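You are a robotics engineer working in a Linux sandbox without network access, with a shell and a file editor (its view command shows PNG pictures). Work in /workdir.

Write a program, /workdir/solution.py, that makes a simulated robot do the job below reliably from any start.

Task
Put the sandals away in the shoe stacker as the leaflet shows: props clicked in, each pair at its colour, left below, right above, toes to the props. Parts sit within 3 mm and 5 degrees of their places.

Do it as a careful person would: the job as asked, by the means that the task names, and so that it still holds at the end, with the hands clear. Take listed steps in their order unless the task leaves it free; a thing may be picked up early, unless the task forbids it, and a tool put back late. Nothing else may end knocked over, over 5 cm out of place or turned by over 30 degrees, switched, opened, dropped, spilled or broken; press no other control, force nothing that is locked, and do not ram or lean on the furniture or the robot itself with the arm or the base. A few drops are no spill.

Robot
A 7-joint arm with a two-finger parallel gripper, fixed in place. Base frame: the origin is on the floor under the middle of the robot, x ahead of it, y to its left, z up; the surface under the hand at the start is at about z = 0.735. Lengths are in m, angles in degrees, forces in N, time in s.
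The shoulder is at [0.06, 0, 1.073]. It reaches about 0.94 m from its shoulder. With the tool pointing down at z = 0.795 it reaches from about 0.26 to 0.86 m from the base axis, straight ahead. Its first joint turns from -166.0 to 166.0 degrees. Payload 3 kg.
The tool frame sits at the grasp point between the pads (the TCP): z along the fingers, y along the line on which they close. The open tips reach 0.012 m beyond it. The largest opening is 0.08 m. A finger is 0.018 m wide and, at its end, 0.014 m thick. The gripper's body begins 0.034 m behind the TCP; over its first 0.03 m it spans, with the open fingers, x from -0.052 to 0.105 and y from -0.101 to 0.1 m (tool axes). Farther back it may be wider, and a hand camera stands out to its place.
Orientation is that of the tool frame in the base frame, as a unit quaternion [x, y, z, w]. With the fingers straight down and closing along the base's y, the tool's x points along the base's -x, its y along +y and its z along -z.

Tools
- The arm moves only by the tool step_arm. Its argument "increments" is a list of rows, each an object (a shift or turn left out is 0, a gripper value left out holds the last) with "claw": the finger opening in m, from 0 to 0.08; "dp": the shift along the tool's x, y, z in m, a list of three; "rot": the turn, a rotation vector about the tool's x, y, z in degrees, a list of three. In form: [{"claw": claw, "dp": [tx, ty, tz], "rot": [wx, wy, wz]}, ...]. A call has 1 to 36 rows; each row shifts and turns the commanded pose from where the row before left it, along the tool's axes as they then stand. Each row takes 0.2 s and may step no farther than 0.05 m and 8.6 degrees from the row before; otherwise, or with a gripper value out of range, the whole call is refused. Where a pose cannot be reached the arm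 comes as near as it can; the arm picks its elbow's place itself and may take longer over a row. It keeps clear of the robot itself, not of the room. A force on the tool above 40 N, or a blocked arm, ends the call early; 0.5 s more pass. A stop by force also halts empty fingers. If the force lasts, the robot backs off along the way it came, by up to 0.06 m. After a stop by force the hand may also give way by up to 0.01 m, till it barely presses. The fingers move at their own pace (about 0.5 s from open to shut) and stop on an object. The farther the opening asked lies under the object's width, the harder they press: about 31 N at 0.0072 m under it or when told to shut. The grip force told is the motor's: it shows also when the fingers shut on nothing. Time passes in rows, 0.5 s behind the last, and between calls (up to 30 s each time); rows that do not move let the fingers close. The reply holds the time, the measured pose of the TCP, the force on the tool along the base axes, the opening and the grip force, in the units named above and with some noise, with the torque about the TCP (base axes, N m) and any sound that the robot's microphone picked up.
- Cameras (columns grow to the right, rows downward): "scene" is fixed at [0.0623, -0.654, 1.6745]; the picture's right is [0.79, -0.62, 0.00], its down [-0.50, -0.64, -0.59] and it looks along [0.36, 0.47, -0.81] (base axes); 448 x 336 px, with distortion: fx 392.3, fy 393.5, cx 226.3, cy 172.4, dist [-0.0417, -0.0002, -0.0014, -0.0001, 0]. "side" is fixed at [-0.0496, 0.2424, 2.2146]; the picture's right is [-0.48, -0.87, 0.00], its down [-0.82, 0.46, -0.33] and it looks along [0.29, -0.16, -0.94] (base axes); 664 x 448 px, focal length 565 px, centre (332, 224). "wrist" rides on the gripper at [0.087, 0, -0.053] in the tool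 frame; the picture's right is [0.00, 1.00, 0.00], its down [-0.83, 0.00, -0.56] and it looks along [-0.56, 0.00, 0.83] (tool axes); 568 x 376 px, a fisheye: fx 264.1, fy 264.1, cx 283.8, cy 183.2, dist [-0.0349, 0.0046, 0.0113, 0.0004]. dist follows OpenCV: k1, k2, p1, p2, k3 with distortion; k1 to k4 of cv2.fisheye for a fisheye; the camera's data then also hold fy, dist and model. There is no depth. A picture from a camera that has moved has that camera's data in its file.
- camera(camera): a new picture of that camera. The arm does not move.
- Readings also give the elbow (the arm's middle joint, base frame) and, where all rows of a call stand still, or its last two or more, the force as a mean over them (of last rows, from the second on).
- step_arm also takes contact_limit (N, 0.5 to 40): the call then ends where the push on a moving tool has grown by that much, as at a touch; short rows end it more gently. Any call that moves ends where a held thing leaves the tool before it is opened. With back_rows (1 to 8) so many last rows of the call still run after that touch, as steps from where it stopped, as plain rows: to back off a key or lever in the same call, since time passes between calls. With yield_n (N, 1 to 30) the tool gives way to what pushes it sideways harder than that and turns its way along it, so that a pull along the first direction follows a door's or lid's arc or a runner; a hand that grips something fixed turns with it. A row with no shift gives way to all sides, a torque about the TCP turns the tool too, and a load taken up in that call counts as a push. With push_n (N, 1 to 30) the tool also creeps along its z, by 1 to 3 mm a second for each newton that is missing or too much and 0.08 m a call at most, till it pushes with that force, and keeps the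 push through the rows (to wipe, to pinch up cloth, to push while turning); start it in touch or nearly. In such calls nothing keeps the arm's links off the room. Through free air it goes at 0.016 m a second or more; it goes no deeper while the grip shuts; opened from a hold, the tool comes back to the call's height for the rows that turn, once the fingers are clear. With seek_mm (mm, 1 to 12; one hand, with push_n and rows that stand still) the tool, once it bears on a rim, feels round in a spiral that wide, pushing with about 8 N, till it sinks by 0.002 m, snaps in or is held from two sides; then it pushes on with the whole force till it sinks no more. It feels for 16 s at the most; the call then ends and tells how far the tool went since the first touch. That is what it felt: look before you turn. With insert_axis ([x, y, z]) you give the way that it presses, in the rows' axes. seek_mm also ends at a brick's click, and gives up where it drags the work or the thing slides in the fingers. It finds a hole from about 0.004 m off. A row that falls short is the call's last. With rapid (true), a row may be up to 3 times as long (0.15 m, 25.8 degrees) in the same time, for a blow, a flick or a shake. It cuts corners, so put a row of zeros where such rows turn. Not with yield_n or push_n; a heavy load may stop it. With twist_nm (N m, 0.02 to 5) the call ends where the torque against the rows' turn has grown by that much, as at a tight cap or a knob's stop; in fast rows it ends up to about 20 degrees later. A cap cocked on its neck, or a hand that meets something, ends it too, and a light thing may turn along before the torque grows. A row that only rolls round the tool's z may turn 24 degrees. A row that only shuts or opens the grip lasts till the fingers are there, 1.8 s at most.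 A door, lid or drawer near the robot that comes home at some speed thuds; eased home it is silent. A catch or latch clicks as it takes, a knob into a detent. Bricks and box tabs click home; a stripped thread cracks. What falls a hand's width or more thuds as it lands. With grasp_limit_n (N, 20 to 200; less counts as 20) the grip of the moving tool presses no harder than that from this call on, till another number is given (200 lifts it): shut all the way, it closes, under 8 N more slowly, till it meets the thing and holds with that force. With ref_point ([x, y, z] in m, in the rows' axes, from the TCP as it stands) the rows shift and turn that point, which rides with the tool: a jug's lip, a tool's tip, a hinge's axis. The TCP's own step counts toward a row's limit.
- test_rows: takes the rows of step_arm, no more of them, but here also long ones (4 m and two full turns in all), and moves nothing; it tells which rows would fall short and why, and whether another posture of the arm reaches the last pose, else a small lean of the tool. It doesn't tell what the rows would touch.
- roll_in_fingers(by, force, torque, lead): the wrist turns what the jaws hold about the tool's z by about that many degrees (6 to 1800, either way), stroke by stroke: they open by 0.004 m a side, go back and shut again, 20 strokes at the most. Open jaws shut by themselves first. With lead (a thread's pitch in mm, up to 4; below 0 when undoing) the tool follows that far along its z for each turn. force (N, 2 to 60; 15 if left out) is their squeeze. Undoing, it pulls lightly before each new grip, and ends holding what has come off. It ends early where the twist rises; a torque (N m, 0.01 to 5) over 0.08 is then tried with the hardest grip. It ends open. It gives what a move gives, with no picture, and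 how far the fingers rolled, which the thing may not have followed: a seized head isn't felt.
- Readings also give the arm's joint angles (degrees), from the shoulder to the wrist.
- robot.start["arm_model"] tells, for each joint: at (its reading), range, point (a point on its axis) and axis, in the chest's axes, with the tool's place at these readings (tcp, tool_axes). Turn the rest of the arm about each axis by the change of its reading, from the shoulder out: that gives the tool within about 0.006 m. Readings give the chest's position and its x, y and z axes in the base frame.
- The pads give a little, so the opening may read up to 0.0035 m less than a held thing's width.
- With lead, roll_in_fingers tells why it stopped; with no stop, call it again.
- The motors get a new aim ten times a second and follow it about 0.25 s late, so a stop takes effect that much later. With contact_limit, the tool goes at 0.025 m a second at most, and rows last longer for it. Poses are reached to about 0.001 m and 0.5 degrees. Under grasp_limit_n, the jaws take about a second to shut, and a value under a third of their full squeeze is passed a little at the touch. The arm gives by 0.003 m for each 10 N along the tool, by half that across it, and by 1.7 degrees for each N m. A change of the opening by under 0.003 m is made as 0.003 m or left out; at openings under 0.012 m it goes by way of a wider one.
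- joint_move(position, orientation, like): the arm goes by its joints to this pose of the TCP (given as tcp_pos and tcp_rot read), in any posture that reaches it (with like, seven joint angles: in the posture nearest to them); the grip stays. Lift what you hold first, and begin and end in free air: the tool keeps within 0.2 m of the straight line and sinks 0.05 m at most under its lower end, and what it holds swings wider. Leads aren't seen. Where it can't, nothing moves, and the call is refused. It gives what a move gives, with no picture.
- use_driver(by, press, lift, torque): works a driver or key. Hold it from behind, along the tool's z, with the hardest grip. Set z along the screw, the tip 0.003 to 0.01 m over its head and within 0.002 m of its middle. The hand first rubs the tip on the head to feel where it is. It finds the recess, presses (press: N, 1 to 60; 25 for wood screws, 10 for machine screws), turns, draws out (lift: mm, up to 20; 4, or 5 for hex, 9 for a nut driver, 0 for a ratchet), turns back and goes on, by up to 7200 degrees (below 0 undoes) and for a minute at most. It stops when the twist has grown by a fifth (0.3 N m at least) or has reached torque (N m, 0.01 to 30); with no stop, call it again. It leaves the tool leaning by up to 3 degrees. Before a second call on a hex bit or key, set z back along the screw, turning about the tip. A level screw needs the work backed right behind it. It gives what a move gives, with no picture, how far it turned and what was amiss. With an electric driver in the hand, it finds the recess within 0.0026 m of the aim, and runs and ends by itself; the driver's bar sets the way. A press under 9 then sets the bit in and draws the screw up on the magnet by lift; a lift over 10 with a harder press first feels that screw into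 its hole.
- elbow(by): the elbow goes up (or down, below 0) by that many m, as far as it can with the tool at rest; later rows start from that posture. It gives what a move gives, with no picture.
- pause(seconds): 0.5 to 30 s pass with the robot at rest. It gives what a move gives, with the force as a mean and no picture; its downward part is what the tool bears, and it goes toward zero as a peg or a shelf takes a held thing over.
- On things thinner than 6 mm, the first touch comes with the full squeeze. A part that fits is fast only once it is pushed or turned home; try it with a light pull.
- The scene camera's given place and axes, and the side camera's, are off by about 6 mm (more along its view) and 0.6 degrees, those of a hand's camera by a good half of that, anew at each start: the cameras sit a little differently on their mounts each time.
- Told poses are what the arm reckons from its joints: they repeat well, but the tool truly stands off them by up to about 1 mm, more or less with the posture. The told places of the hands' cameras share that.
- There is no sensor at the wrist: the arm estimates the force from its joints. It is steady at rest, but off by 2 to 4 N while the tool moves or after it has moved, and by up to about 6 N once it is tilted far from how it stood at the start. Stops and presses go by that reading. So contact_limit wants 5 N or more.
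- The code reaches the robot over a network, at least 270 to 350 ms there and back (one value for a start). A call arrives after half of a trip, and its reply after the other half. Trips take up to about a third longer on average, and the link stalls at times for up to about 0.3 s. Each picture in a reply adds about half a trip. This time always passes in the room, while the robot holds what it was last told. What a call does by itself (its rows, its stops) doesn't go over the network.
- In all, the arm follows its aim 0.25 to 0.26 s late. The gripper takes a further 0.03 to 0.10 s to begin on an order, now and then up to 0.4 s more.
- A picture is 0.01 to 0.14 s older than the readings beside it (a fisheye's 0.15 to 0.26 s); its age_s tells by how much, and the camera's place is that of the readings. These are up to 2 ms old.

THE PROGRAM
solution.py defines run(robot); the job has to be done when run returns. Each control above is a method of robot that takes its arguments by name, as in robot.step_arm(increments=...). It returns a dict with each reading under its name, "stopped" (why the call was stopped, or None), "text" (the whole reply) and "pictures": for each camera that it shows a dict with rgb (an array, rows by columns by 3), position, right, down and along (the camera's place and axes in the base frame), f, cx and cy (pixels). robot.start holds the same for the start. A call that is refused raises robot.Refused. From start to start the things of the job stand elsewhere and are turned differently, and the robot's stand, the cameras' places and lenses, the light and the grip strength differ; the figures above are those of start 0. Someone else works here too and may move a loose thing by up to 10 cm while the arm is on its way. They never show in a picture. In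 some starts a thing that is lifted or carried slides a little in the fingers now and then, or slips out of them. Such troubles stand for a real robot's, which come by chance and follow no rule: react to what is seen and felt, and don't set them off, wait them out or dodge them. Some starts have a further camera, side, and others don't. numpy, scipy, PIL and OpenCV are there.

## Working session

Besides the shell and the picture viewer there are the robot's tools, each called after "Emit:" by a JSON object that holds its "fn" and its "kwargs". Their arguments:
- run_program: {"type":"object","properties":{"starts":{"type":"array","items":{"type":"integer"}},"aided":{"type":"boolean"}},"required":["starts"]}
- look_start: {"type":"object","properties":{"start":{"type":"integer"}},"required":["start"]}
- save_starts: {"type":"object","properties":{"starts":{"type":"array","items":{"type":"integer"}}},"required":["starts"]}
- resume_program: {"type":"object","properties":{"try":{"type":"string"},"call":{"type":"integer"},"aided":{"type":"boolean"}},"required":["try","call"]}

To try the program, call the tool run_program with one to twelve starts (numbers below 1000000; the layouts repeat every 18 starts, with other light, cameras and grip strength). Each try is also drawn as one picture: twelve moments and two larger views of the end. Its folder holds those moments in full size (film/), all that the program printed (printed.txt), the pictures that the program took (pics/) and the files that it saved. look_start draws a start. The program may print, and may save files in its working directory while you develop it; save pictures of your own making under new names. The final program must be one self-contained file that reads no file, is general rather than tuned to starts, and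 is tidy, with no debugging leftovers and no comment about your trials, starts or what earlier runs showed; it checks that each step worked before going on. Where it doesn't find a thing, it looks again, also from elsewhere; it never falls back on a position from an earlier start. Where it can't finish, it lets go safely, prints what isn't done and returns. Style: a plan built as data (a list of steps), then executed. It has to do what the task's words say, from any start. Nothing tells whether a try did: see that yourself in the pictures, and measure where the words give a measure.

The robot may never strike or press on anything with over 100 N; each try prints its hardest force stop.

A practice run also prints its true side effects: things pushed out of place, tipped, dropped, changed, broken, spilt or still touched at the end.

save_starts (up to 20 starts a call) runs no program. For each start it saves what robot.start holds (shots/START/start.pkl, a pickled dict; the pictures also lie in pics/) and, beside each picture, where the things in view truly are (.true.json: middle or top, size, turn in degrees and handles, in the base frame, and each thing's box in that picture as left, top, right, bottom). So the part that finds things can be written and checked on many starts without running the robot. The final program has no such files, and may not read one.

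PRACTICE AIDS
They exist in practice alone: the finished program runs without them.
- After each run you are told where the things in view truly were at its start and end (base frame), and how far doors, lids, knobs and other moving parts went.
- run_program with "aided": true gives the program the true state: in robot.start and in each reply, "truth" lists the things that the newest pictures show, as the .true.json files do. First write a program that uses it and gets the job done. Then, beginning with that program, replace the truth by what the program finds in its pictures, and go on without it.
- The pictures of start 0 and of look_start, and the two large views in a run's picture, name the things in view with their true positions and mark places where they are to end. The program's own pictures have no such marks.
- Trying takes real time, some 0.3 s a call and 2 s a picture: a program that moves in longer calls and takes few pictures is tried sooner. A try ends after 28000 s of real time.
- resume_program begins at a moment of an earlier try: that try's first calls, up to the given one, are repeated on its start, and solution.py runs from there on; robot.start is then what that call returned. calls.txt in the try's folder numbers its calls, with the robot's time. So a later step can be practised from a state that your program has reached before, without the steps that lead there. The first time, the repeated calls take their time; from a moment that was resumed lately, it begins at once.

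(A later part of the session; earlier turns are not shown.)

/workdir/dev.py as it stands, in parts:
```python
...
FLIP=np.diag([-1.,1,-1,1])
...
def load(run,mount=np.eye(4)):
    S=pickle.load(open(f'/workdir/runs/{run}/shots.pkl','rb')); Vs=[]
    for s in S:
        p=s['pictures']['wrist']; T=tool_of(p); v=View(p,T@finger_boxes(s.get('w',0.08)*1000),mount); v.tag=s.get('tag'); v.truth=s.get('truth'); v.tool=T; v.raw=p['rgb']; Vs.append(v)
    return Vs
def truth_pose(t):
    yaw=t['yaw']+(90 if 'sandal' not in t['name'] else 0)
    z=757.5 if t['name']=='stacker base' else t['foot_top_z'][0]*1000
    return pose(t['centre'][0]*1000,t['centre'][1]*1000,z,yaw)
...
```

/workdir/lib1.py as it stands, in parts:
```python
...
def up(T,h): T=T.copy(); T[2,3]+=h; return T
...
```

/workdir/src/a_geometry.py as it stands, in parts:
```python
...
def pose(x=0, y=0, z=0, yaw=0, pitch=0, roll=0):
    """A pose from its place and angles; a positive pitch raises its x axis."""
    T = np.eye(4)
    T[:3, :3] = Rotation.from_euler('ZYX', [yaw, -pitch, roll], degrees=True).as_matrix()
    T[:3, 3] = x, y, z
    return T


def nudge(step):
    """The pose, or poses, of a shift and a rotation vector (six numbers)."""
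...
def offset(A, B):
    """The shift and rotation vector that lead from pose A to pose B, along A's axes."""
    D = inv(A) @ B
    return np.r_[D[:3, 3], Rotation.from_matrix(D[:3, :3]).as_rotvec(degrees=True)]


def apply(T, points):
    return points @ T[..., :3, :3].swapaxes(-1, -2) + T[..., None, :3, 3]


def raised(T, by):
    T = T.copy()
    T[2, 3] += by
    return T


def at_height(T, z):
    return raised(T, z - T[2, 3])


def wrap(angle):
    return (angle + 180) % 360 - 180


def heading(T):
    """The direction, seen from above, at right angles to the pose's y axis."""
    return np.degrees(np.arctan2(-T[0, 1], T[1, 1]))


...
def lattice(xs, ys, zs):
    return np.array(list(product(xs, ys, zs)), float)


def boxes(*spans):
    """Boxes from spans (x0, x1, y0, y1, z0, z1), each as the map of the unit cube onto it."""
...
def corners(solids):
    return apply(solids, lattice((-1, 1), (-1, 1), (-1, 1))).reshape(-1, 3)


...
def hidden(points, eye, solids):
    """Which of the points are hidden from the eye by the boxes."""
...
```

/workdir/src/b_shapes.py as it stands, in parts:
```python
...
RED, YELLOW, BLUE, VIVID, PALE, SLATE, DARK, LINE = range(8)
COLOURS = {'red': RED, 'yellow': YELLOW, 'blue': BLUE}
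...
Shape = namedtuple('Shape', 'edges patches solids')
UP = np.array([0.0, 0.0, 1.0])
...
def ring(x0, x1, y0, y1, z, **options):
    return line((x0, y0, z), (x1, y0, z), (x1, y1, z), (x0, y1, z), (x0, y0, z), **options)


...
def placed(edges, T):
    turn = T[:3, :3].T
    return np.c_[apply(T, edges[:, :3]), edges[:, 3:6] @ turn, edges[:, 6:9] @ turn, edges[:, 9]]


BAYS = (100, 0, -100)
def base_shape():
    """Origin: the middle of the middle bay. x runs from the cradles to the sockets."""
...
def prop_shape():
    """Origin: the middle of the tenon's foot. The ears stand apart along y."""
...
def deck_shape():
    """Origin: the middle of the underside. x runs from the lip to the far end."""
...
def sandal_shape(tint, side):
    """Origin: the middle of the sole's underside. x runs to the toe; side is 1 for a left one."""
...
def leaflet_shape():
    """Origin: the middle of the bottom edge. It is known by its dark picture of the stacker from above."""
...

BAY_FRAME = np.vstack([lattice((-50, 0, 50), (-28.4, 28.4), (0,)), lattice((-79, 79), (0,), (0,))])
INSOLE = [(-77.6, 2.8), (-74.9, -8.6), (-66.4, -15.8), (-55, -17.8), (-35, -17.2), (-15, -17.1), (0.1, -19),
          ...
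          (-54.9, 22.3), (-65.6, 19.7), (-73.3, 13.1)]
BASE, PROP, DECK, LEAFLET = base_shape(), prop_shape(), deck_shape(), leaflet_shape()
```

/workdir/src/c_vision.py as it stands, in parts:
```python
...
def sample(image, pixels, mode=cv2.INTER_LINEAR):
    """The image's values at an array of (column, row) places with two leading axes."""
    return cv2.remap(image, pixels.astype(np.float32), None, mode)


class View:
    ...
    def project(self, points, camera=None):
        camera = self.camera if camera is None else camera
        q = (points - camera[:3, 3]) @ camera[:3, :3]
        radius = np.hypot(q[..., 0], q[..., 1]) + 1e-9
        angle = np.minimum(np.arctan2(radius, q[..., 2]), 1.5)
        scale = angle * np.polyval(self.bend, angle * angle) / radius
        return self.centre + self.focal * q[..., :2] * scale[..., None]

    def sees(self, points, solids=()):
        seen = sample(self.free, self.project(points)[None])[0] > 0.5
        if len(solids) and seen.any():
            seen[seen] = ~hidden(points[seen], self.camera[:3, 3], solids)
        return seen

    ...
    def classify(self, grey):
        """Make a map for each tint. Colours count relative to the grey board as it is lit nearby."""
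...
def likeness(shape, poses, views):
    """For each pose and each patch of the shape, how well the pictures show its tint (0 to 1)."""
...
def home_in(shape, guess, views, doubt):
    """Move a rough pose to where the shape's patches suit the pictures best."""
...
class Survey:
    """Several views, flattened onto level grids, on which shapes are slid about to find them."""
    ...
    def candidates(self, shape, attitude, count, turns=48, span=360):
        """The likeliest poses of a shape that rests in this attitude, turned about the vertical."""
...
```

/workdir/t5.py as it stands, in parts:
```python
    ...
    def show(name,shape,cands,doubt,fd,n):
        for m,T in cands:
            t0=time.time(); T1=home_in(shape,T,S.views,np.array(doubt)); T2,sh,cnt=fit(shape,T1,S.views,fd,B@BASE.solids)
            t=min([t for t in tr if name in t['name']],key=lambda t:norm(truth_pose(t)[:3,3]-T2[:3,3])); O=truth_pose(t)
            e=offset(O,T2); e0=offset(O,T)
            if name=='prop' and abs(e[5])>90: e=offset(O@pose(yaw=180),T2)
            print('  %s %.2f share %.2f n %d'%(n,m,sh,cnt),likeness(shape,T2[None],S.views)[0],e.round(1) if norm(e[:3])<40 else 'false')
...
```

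View /workdir/v/a.png

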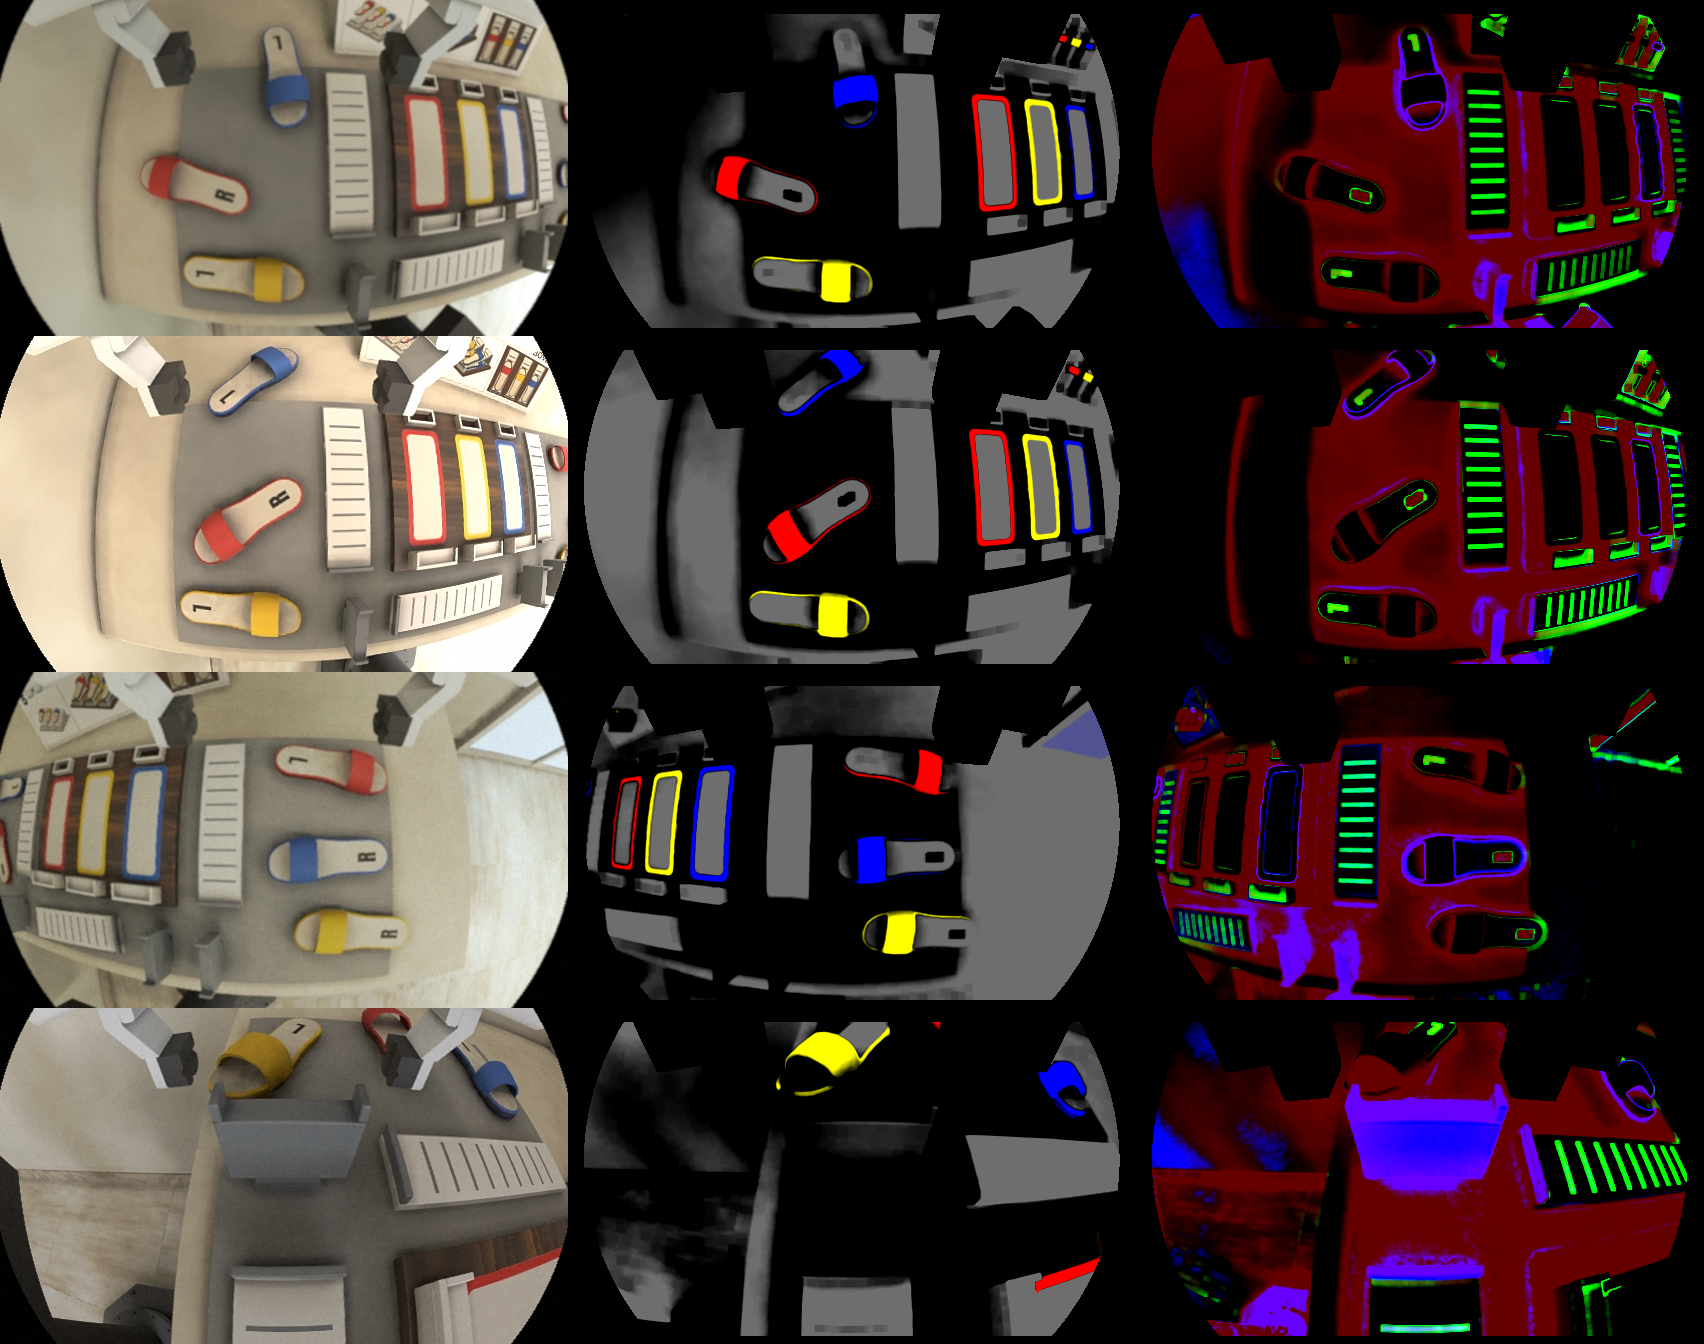

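```bash
cd /workdir && cat > src/d_arm.py <<'E'


# ----------------------------------------------------------------------------------------- arm

# A hand pose has its origin at the TCP, z from the fingers to the wrist and the camera towards -x.
TO_TOOL = np.diag([-1.0, 1.0, -1.0, 1.0])
PALM = boxes((-52, 52, -101, 101, 34, 100), (-108, -52, -45, 45, 34, 90), (-50, 50, -50, 50, 100, 260))


class Trouble(Exception):
    """Something has not gone as planned, and things may lie otherwise than was thought."""


def fingers(opening):
    h = opening / 2
    return boxes(*[span for s in (-1, 1) for span in ((-9, 9, s * h, s * (h + 14), -12, 10),
                                                      (-10, 10, s * h, s * (h + 24), 10, 22),
                                                      (-12, 12, s * (h + 4), s * (h + 36), 22, 36))])


class Linkage:
    """The arm's joints, for telling which poses it reaches, and how."""

    def __init__(self, start):
        model, chest, tool = start['arm_model'], np.eye(4), np.eye(4)
        chest[:3] = np.c_[np.array(start['chest axes']).T, np.array(start['chest position']) * 1000]
        tool[:3] = np.c_[Rotation.from_matrix(np.array(model['tool_axes']).T).as_matrix(),
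                         np.array(model['tcp']) * 1000]
        self.at, self.hand = np.array(model['at']), chest @ tool @ TO_TOOL
        self.low, self.high = (np.array(model['range']) + (3, -3)).T
        self.low[3] = 42
        self.points = apply(chest, np.array(model['point']) * 1000)
        self.axes = np.array(model['axis']) @ chest[:3, :3].T

    def forward(self, joints):
        """The hand's pose, and each joint's axis and a point on it."""
        T, axes, points = np.eye(4), [], []
        turns = nudge(np.c_[np.zeros((7, 3)), self.axes * (joints - self.at)[:, None]])
        for turn, axis, point in zip(turns, self.axes, self.points):
            axes.append(T[:3, :3] @ axis)
            points.append(T[:3, :3] @ point + T[:3, 3])
            turn[:3, 3] = point - turn[:3, :3] @ point
            T = T @ turn
        return T @ self.hand, np.array(axes), np.array(points)

    def polar(self, T):
        """A pose's distance from the first joint's axis, and its bearing."""
        x, y = T[:2, 3] - self.points[0, :2]
        return np.hypot(x, y), np.degrees(np.arctan2(y, x))

    def solve(self, hand):
        """Joint angles that give this hand pose with the elbow well up, or None."""
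        bearing = self.polar(hand @ pose(z=200))[1]
        last = (bearing - heading(hand) + 225) % 360 - 225
        joints = rest = np.clip([bearing, 20, 0, 115, 0, 55, last], self.low, self.high)
        for k in range(40):
            T, axes, points = self.forward(joints)
            miss = np.r_[hand[:3, 3] - T[:3, 3], 5 * T[:3, :3] @ offset(T, hand)[3:]]
            if k > 8 and norm(miss) < 0.5:
                return joints
            J = np.vstack([np.radians(np.cross(axes, T[:3, 3] - points)).T, 5 * axes.T])
            pull = (rest - joints) * (0.05, 0.05, 0.5, 0, 0.25, 0, 0) * (k < 8)
            free = np.ones(7)
            for _ in range(2):
                step = np.linalg.solve((J * free).T @ (J * free) + 0.03 * np.eye(7),
                                       free * (J.T @ miss + 0.03 * pull))
                free = free * ((joints > self.low) | (step > 0)) * ((joints < self.high) | (step < 0))
            joints = np.clip(joints + step * min(1, 25 / abs(step).max()), self.low, self.high)
        return None

    def forearm(self, joints):
        """Boxes round the wrist joint and the forearm."""
        elbow, wrist = self.forward(joints)[2][3:5]
        places = [pose(*(wrist + share * (elbow - wrist))) for share in (0, 0.25, 0.5)]
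        return np.array(places) @ boxes((-55, 55) * 3)


def between(start, goal, turn=None, step=30.0):
    """Poses at even steps on the straight way to the goal, turning by `turn` about the vertical."""
    turn = wrap(heading(goal) - heading(start)) if turn is None else turn
    lean = offset(pose(yaw=turn) @ start, goal) * (0, 0, 0, 1, 1, 1)
    shift = goal[:3, 3] - start[:3, 3]
    count = int(np.ceil(max(norm(shift) / step, (abs(turn) + norm(lean)) / 7, 1)))
    path = []
    for share in np.arange(1, count + 1) / count:
        path.append(pose(yaw=share * turn) @ start @ nudge(share * lean))
        path[-1][:3, 3] = start[:3, 3] + share * shift
    return path


class Arm:
    """Moves the hand from where it was last measured, and watches over what it holds."""

    def __init__(self, robot):
        self.robot, self.linkage = robot, Linkage(robot.start)
        self.holding, self.sounds = False, ''
        self.read(robot.start)

    def read(self, reply):
        tool = np.eye(4)
        tool[:3] = np.c_[Rotation.from_quat(reply['tcp_rot']).as_matrix(), np.array(reply['tcp_pos']) * 1000]
        self.hand, self.joints = tool @ TO_TOOL, np.array(reply['joint angles'])
        self.opening, self.squeeze = reply['grip_width'] * 1000, reply['grasp_force']
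        self.stopped = reply['stopped'] or ''
        self.sounds += ''.join(row for row in reply['text'].splitlines() if row.startswith('heard'))

    def has_something(self):
        """Whether the fingers press on anything. A weak reading is taken a second time."""
        if self.squeeze < 2:
            self.read(self.robot.pause(seconds=1))
        return self.squeeze >= 2 and self.opening > 6

    def rows(self, path):
        steps = [offset(A @ TO_TOOL, B @ TO_TOOL) for A, B in zip([self.hand, *path], path)]
        return [{'dp': (step[:3] / 1000).tolist(), 'rot': step[3:].tolist()} for step in steps]

    def send(self, rows, **options):
        """Run the rows; False if they were stopped."""
        for first in range(0, len(rows), 36):
            self.read(self.robot.step_arm(increments=rows[first:first + 36], **options))
            stopped = self.stopped
            if self.holding and ('left the tool' in stopped or not self.has_something()):
                raise Trouble('it slipped out of the fingers')
            if stopped:
                return False
        return True

    def can_follow(self, path):
        return 'fall short' not in self.robot.test_rows(increments=self.rows(path[::-1][::len(path) // 36 + 1][::-1]))['text']

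    def follow(self, path):
        if not self.send(self.rows(path)):
            raise Trouble('the arm was stopped on its way')

    def glide(self, goal):
        self.follow(between(self.hand, goal, step=20))

    def settle(self, goal):
        """Go to a pose nearby, and take out what the arm falls short of it."""
        for _ in range(5):
            miss = offset(self.hand, goal)
            if norm(miss[:3]) < 0.35 and norm(miss[3:]) < 0.25:
                break
            self.glide(goal)

    def feel(self, goal, force, step=4.0):
        """Go slowly to the goal; False if the hand meets something first."""
        return self.send(self.rows(between(self.hand, goal, step=step)), contact_limit=force)

    def set_fingers(self, opening):
        self.send([{'claw': opening / 1000}])

    def swing(self, goal):
        """Go to a pose by the joints, which also brings the elbow up."""
        joints, tool = self.linkage.solve(goal), goal @ TO_TOOL
        self.read(self.robot.joint_move(position=(tool[:3, 3] / 1000).tolist(),
                                        orientation=Rotation.from_matrix(tool[:3, :3]).as_quat().tolist(),
                                        like=(self.joints if joints is None else joints).tolist()))

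    def turns(self, goal):
        """The two ways round to the goal's heading, first the one that suits the last joint."""
        short = wrap(heading(goal) - heading(self.hand))
        joints = self.linkage.solve(goal)
        bearings = wrap(self.linkage.polar(goal)[1] - self.linkage.polar(self.hand)[1])
        suits = short if joints is None else bearings + self.joints[6] - joints[6]
        return sorted((short, short - np.copysign(360, short)), key=lambda turn: abs(turn - suits))
E
cat > src/e_scene.py <<'E'


# --------------------------------------------------------------------------------------- scene

TABLE_Z = 735.0
BOARD_Z, BAY_Z = TABLE_Z + 8, TABLE_Z + 22.5

# pose: the hand in the part's frame. opening, closing: what the fingers are told before and for the grip.
Grip = namedtuple('Grip', 'pose opening closing')
# rests: the attitudes in which it may lie, upright first. twins: poses of it that are as good.
# echoes: wrong poses that look much like the right one.
Kind = namedtuple('Kind', 'name shape grips rests twins echoes')


def leaning(x, y, z, yaws, pitches):
    """Hand poses over a point; a leaning hand is raised so that its tips go no deeper."""
    return [pose(x, y, z + 9 * abs(np.sin(np.radians(p))) + 12 * (np.cos(np.radians(p)) - 1), yaw, p)
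            for p in pitches for yaw in yaws]


def prop_kind():
    flat, sideways = pose(pitch=-90), pose(yaw=90, pitch=-90)
    grips = [Grip(pose(z=z, pitch=pitch), 80, 0) for pitch in (0, -12, 12) for z in (52, 58)]
    grips += [Grip(pose(z=z) @ flat @ G, 80, 0) for z in (56, 45)
              for G in leaning(0, 0, 5.5, (0, 180), (22, 12, 0, -20))]
    grips += [Grip(pose(z=56, yaw=90), 40, 0)]
    grips += [Grip(pose(z=56) @ turn @ sideways @ pose(z=22, pitch=pitch), 40, 0)
              for pitch in (22, 0) for turn in (pose(), pose(yaw=180))]
    rests = [pose(), pose(37, 0, 7.8, pitch=90), pose(37, 0, 35) @ inv(sideways)]
    return Kind('prop', PROP, grips, rests, [pose(), pose(yaw=180)], [])


def deck_kind():
    grips = [Grip(G, opening, 0) for opening in (74, 66) for x in (-15, -40, 15, -65, 45)
             for G in leaning(x, 0, 13.2, (0, 180), (0, -12, 12, -25))]
    echoes = [pose(x, yaw=yaw) for yaw in (0, 180) for x in (0, -20, 20)][1:]
    return Kind('deck', DECK, grips, [pose()], [pose()], [E @ pose(-3.6 * (E[0, 0] < 0)) for E in echoes])


def sandal_kind(colour, side):
    grips = [Grip(G, opening, 35) for opening in (68, 56) for x in (-22, -38, -8, -54)
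             for G in leaning(x, 2.6 * side, 13.5, (0, 180), (0, -12, 12, -25))]
    grips += [Grip(G, 76, 48) for G in leaning(36, 0, 19, (0, 180), (0, -15, 15, -30))]
    grips += [Grip(pose(36, 0, 32, yaw, pitch), 54, 0) for pitch in (0, 15, -15, 24, -24, -33) for yaw in (90, -90)]
    name = f"{'left' if side > 0 else 'right'} {colour} sandal"
    return Kind(name, sandal_shape(COLOURS[colour], side), grips, [pose()], [pose()], [])


class Part:
    """A thing to be put in. One that is seated is in its place and rides with the base."""

    def __init__(self, kind):
        self.kind, self.pose, self.seated, self.clicked = kind, None, False, False

    def solids(self):
        return self.pose @ self.kind.shape.solids


def merit(shape, T, share, views):
    """How well a fitted pose is borne out, by its edges and its colours (0 to 1)."""
    weights = np.array([abs(weight) for _, _, weight in shape.patches])
    return 0.7 * share + 0.3 * likeness(shape, T[None], views)[0] @ weights / weights.sum()


class Scene:
    """Where the base, the board, the leaflet and the parts are, as far as the pictures have shown."""

    def __init__(self):
        self.base = self.board = self.leaflet = self.grey = None
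        self.mount, self.bays = np.eye(4), {}
        kinds = [prop_kind()] * 3 + [deck_kind()] * 3 + [sandal_kind(c, s) for c in COLOURS for s in (1, -1)]
        self.parts = [Part(kind) for kind in kinds]

    def others(self, *but):
        return [part for part in self.parts if part.pose is not None and part not in but]

    def solids(self, *but):
        """The boxes of everything that stands on the board, but for the parts named."""
        fixed = [T @ shape.solids for T, shape in ((self.base, BASE), (self.leaflet, LEAFLET)) if T is not None]
        return np.concatenate([np.zeros((0, 4, 4)), *fixed, *(part.solids() for part in self.others(*but))])

    def ground(self):
        """The boxes of the table, the board and the wall at the table's left end."""
        table = boxes((-240, 600, -900, 700, -60, -8), (-600, 600, 610, 700, -60, 600))
        return self.board @ np.concatenate([BOARD.solids, table])

    def stacker(self):
        """The base and the parts seated on it, as one shape."""
        members = [(BASE, np.eye(4))] + [(p.kind.shape, inv(self.base) @ p.pose) for p in self.others() if p.seated]
        solids = np.concatenate([T @ shape.solids for shape, T in members])
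        patches = [(apply(T, points), tint, weight) for shape, T in members for points, tint, weight in shape.patches]
        patches = [(points[~hidden(points + 2 * UP, 2000 * UP, solids)], tint, weight)
                   for points, tint, weight in patches if weight > 0]
        return Shape(np.vstack([placed(shape.edges, T) for shape, T in members]),
                     [patch for patch in patches if len(patch[0])], solids)

    def move_base(self, seen):
        """Take over where on the board the base was seen, and what is seated on it."""
        base = pose(*seen[:2, 3], self.base[2, 3], heading(seen))
        for part in self.others():
            if part.seated:
                part.pose = base @ inv(self.base) @ part.pose
        self.base = base

    def sight_base(self, views, load=()):
        """The base's pose as these views show it, or None if it is not about where it was."""
        loose = [box for part in self.others() if not part.seated for box in part.solids()]
        T, share, count = fit(self.stacker(), self.base, views, (4, 4, 1.5, 0.3, 0.3, 1.5), [*loose, *load],
                              (14, 8, 5, 3, 3, 2, 2))
        if count < 60 or share < 0.5:
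            return None
        self.move_base(T)
        return T

    def find_base(self, views, frame, half):
        """Search the views for the base; True if it is found."""
        shape = BASE if self.base is None else self.stacker()
        found = []
        for _, T in Survey(views, frame, half).candidates(shape, np.eye(4), 4, turns=72):
            T = home_in(shape, T, views, np.array((5, 5, 1, 0.1, 0.1, 3)))
            found.append(fit(shape, T, views, (8, 8, 5, 0.5, 0.5, 4), reaches=(8, 6, 4, 3, 3, 2)))
        T, share, count = max(found, key=lambda result: result[1])
        if share < 0.55 or count < 200:
            return False
        if self.base is None:
            self.base = at_height(T, BAY_Z)
        self.move_base(T)
        return True

    def calibrate(self, views):
        """Find how the camera sits on its mount, from views of the base with the hand turned about."""
        marks, sightings = lattice((-100, 0, 100), (-130, 0, 130), (0,)), []
        for view in views:
            T, share, count = fit(BASE, self.base, [view], (8, 8, 5, 1, 1, 2), reaches=(14, 8, 5, 3, 3, 2, 2))
            if share > 0.6 and count > 300:
                sightings.append((view, view.project(apply(T, marks)), view.sees(apply(T, marks))))

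        def misses(x):
            points = apply(self.base @ pose(*x[6:]), marks)
            rows = [(view.project(points, view.told @ nudge(x[:6])) - at)[seen] for view, at, seen in sightings]
            return np.r_[np.concatenate(rows, None), x[:3] / 6, x[3:6] / 0.6, self.base[2, 3] + x[8] - BAY_Z]

        if len(sightings) < 4:
            return False
        best = least_squares(misses, np.zeros(10), loss='soft_l1', f_scale=0.5)
        if np.median(abs(best.fun)) > 0.6:
            return False
        self.mount, self.base = nudge(best.x[:6]), self.base @ pose(*best.x[6:])
        for view in views:
            view.camera = view.told @ self.mount
        return True

    def read_colours(self, views):
        """Take the grey of the board beside the base, and then each bay's colour; True if all three show."""
        beside = apply(self.base, lattice(range(-200, 110, 10), [*range(-440, -165, 10), *range(170, 445, 10)], (-14.5,)))
        colours = np.vstack([sample(view.rgb, view.project(beside)[None])[0][view.sees(beside)] for view in views])
        self.grey = np.percentile(colours, 40, axis=0)
        for _ in range(3):
            self.grey = np.median(colours[abs(np.log((colours + 3) / (self.grey + 3))).max(1) < 0.25], axis=0)
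        for view in views:
            view.classify(self.grey)
        frame = Shape(None, [(BAY_FRAME, tint, 1) for tint in COLOURS.values()], None)
        marks = likeness(frame, np.array([self.base @ pose(y=y) for y in BAYS]), views)
        self.bays = {list(COLOURS)[row.argmax()]: y for row, y in zip(marks, BAYS)}
        return len(self.bays) == 3

    def find_board_and_leaflet(self, views):
        """Search for both near the base; True if both are found."""
        guess = home_in(BOARD, self.base @ pose(-50, 0, -14.5), views, np.array((30, 30, 0.1, 0.1, 0.1, 4)))
        self.board, share, _ = fit(BOARD, guess, views, (20, 20, 0.1, 0.1, 0.1, 3), self.solids(), (16, 12, 8, 5, 3, 3))
        found = []
        for _, T in Survey(views, self.board @ pose(270, 0, -8), (160, 200)).candidates(LEAFLET, pose(yaw=-40), 3, 16, 80):
            T = home_in(LEAFLET, T, views, np.array((4, 4, 0.1, 0.1, 0.1, 4)))
            found.append(fit(LEAFLET, T, views, (5, 5, 1, 0.3, 0.3, 5)))
        T, leaflet_share, count = max(found, key=lambda result: result[1])
        if leaflet_share > 0.7 and count > 60:
            self.leaflet = T
        return share > 0.4 and self.leaflet is not None

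    def sight(self, part, guess, views, doubt, echoes=True, reaches=(12, 8, 5, 3, 3, 2, 2)):
        """Fit a part from a guess and from its echoes: the best pose, its share of edges found, their count."""
        kind, others = part.kind, self.solids(part)
        best = fit(kind.shape, guess, views, doubt, others, reaches)
        if echoes and kind.echoes:
            fits = [best] + [fit(kind.shape, best[0] @ E, views, doubt, others, (4, 3, 2)) for E in kind.echoes]
            best = max(fits, key=lambda f: merit(kind.shape, f[0], f[1], views) + 0.03 * (f is fits[0]))
        return best

    def is_gone(self, part, views):
        """Whether the views show that the part is not where it was."""
        _, share, count = self.sight(part, part.pose, views, (1.5, 1.5, 1, 1, 1, 1.5), False, (5, 3, 2))
        return count > 50 and share < 0.35

    def check(self, views):
        """Follow the parts that are still about where they were, and forget where the others were."""
        for part in sorted(self.others(), key=lambda part: -part.pose[2, 3]):
            T, share, count = self.sight(part, part.pose, views, (3, 3, 1, 1.5, 1.5, 3), reaches=(6, 4, 3, 2, 2))
            moved = offset(part.pose, T)
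            if count < 60:
                continue
            if share < 0.5:
                part.pose, part.seated = None, False
            elif not part.seated or (not part.clicked and (norm(moved[:3]) > 1.5 or norm(moved[3:]) > 2.5)):
                part.pose, part.seated = T, False

    def search(self, views, strays):
        """Look for the parts whose places are not known: flat on the board or, as strays, anyhow on anything."""
        survey = Survey(views, self.board, (300, 600))
        doubt = np.array((5, 5, 7, 10, 10, 7) if strays else (4, 4, 1.5, 1.5, 1.5, 5))
        found, lost = [], {part.kind.name: part for part in self.parts if part.pose is None}
        for part in lost.values():
            kind = part.kind
            rests = [raised(rest, z) for rest in kind.rests for z in (0, 16, 36, 60)] if strays else kind.rests[:1]
            for rest in rests:
                for _, T in survey.candidates(kind.shape, rest, 4 + 2 * sum(p.kind is kind for p in self.parts)):
                    if self.is_free(kind, T, 8):
                        T, share, count = self.sight(part, home_in(kind.shape, T, views, doubt), views, doubt)
                        if count > 80:
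                            found.append((merit(kind.shape, T, share, views), kind, T))
        for mark, kind, T in sorted(found, key=lambda result: -result[0]):
            waiting = [part for part in self.parts if part.kind is kind and part.pose is None]
            if waiting and mark > 0.62 and self.is_free(kind, T, 4):
                waiting[0].pose, waiting[0].clicked = T, False

    def is_free(self, kind, T, slack):
        """Whether a part could be at this pose without lying in another or under the table."""
        solids = T @ kind.shape.solids
        taken = [part.solids() for part in self.others()]
        return corners(solids)[:, 2].min() > TABLE_Z - slack and all(gap(solids, S) > -slack for S in taken)
E
python3 - <<'E'
s=open('/workdir/src/b_shapes.py').read()
s=s.replace('''BAY_FRAME = np''','''def board_shape():
    """Origin: the middle of the top."""
    inside = np.vstack([lattice((-165, 165), range(-400, 401, 50), (0,)), lattice(range(-150, 151, 30), (-440, 440), (0,))])
    outside = np.vstack([lattice((185,), range(-400, 401, 50), (0,)), lattice(range(-150, 151, 30), (-460, 460), (0,))])
    return Shape(ring(-175, 175, -450, 450, 0, paler=-1, step=10), [(inside, DARK, 1), (outside, DARK, -1)],
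                 boxes((-175, 175, -450, 450, -8, 0)))


BAY_FRAME = np''').replace("BASE, PROP, DECK, LEAFLET = base_shape(), prop_shape(), deck_shape(), leaflet_shape()","BASE, PROP, DECK, LEAFLET, BOARD = base_shape(), prop_shape(), deck_shape(), leaflet_shape(), board_shape()")
open('/workdir/src/b_shapes.py','w').write(s)
E
cat > t8.py <<'E'
from dev import *
# wall and table edges
ims=[]
for run,i in (('005_start1',1),('006_start8',3),('005_start5',1),('005_start15',1)):
    Vs=load(run); B=truth_pose([t for v in Vs for t in v.truth if t['name']=='grey work board'][0]); B[2,3]=743; v=Vs[i]
    G=lattice(np.arange(350,-300,-1.5),np.arange(750,100,-1.5),(-8,)).reshape(434,434,3); im=sample(v.raw[...,::-1].copy(),v.project(apply(B,G)))
    for y in (500,600,700): im[::4,int((750-y)/1.5)]=(0,255,0)
    for x in (-250,-200,0,200): im[int((350-x)/1.5),::4]=(0,255,0)
    ims.append(im)
v=load('006_start8')[11]; T=v.tool@FLIP; im=cv2.resize(v.raw[...,::-1],None,fx=3,fy=3,interpolation=cv2.INTER_CUBIC)
v=load('006_start8')[12]; T=v.tool@FLIP; im=cv2.resize(v.raw[...,::-1],None,fx=3,fy=3,interpolation=cv2.INTER_CUBIC)
for b in T@fingers(69.7):
    h=cv2.convexHull((v.project(apply(b,lattice(*[(-1,0,1)]*3)),v.told@nudge([0,.35,3.3,.09,.21,0]))*3).astype(np.int32)); cv2.polylines(im,[h],True,(0,255,0))
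im=im[::-1,::-1][40:40+434,:1704]; im=np.pad(im,((0,0),(0,32),(0,0)))
cv2.imwrite('v/a.png',np.vstack([np.hstack(ims),im]))
E
python3 t8.py
```

```text
(no output)
```

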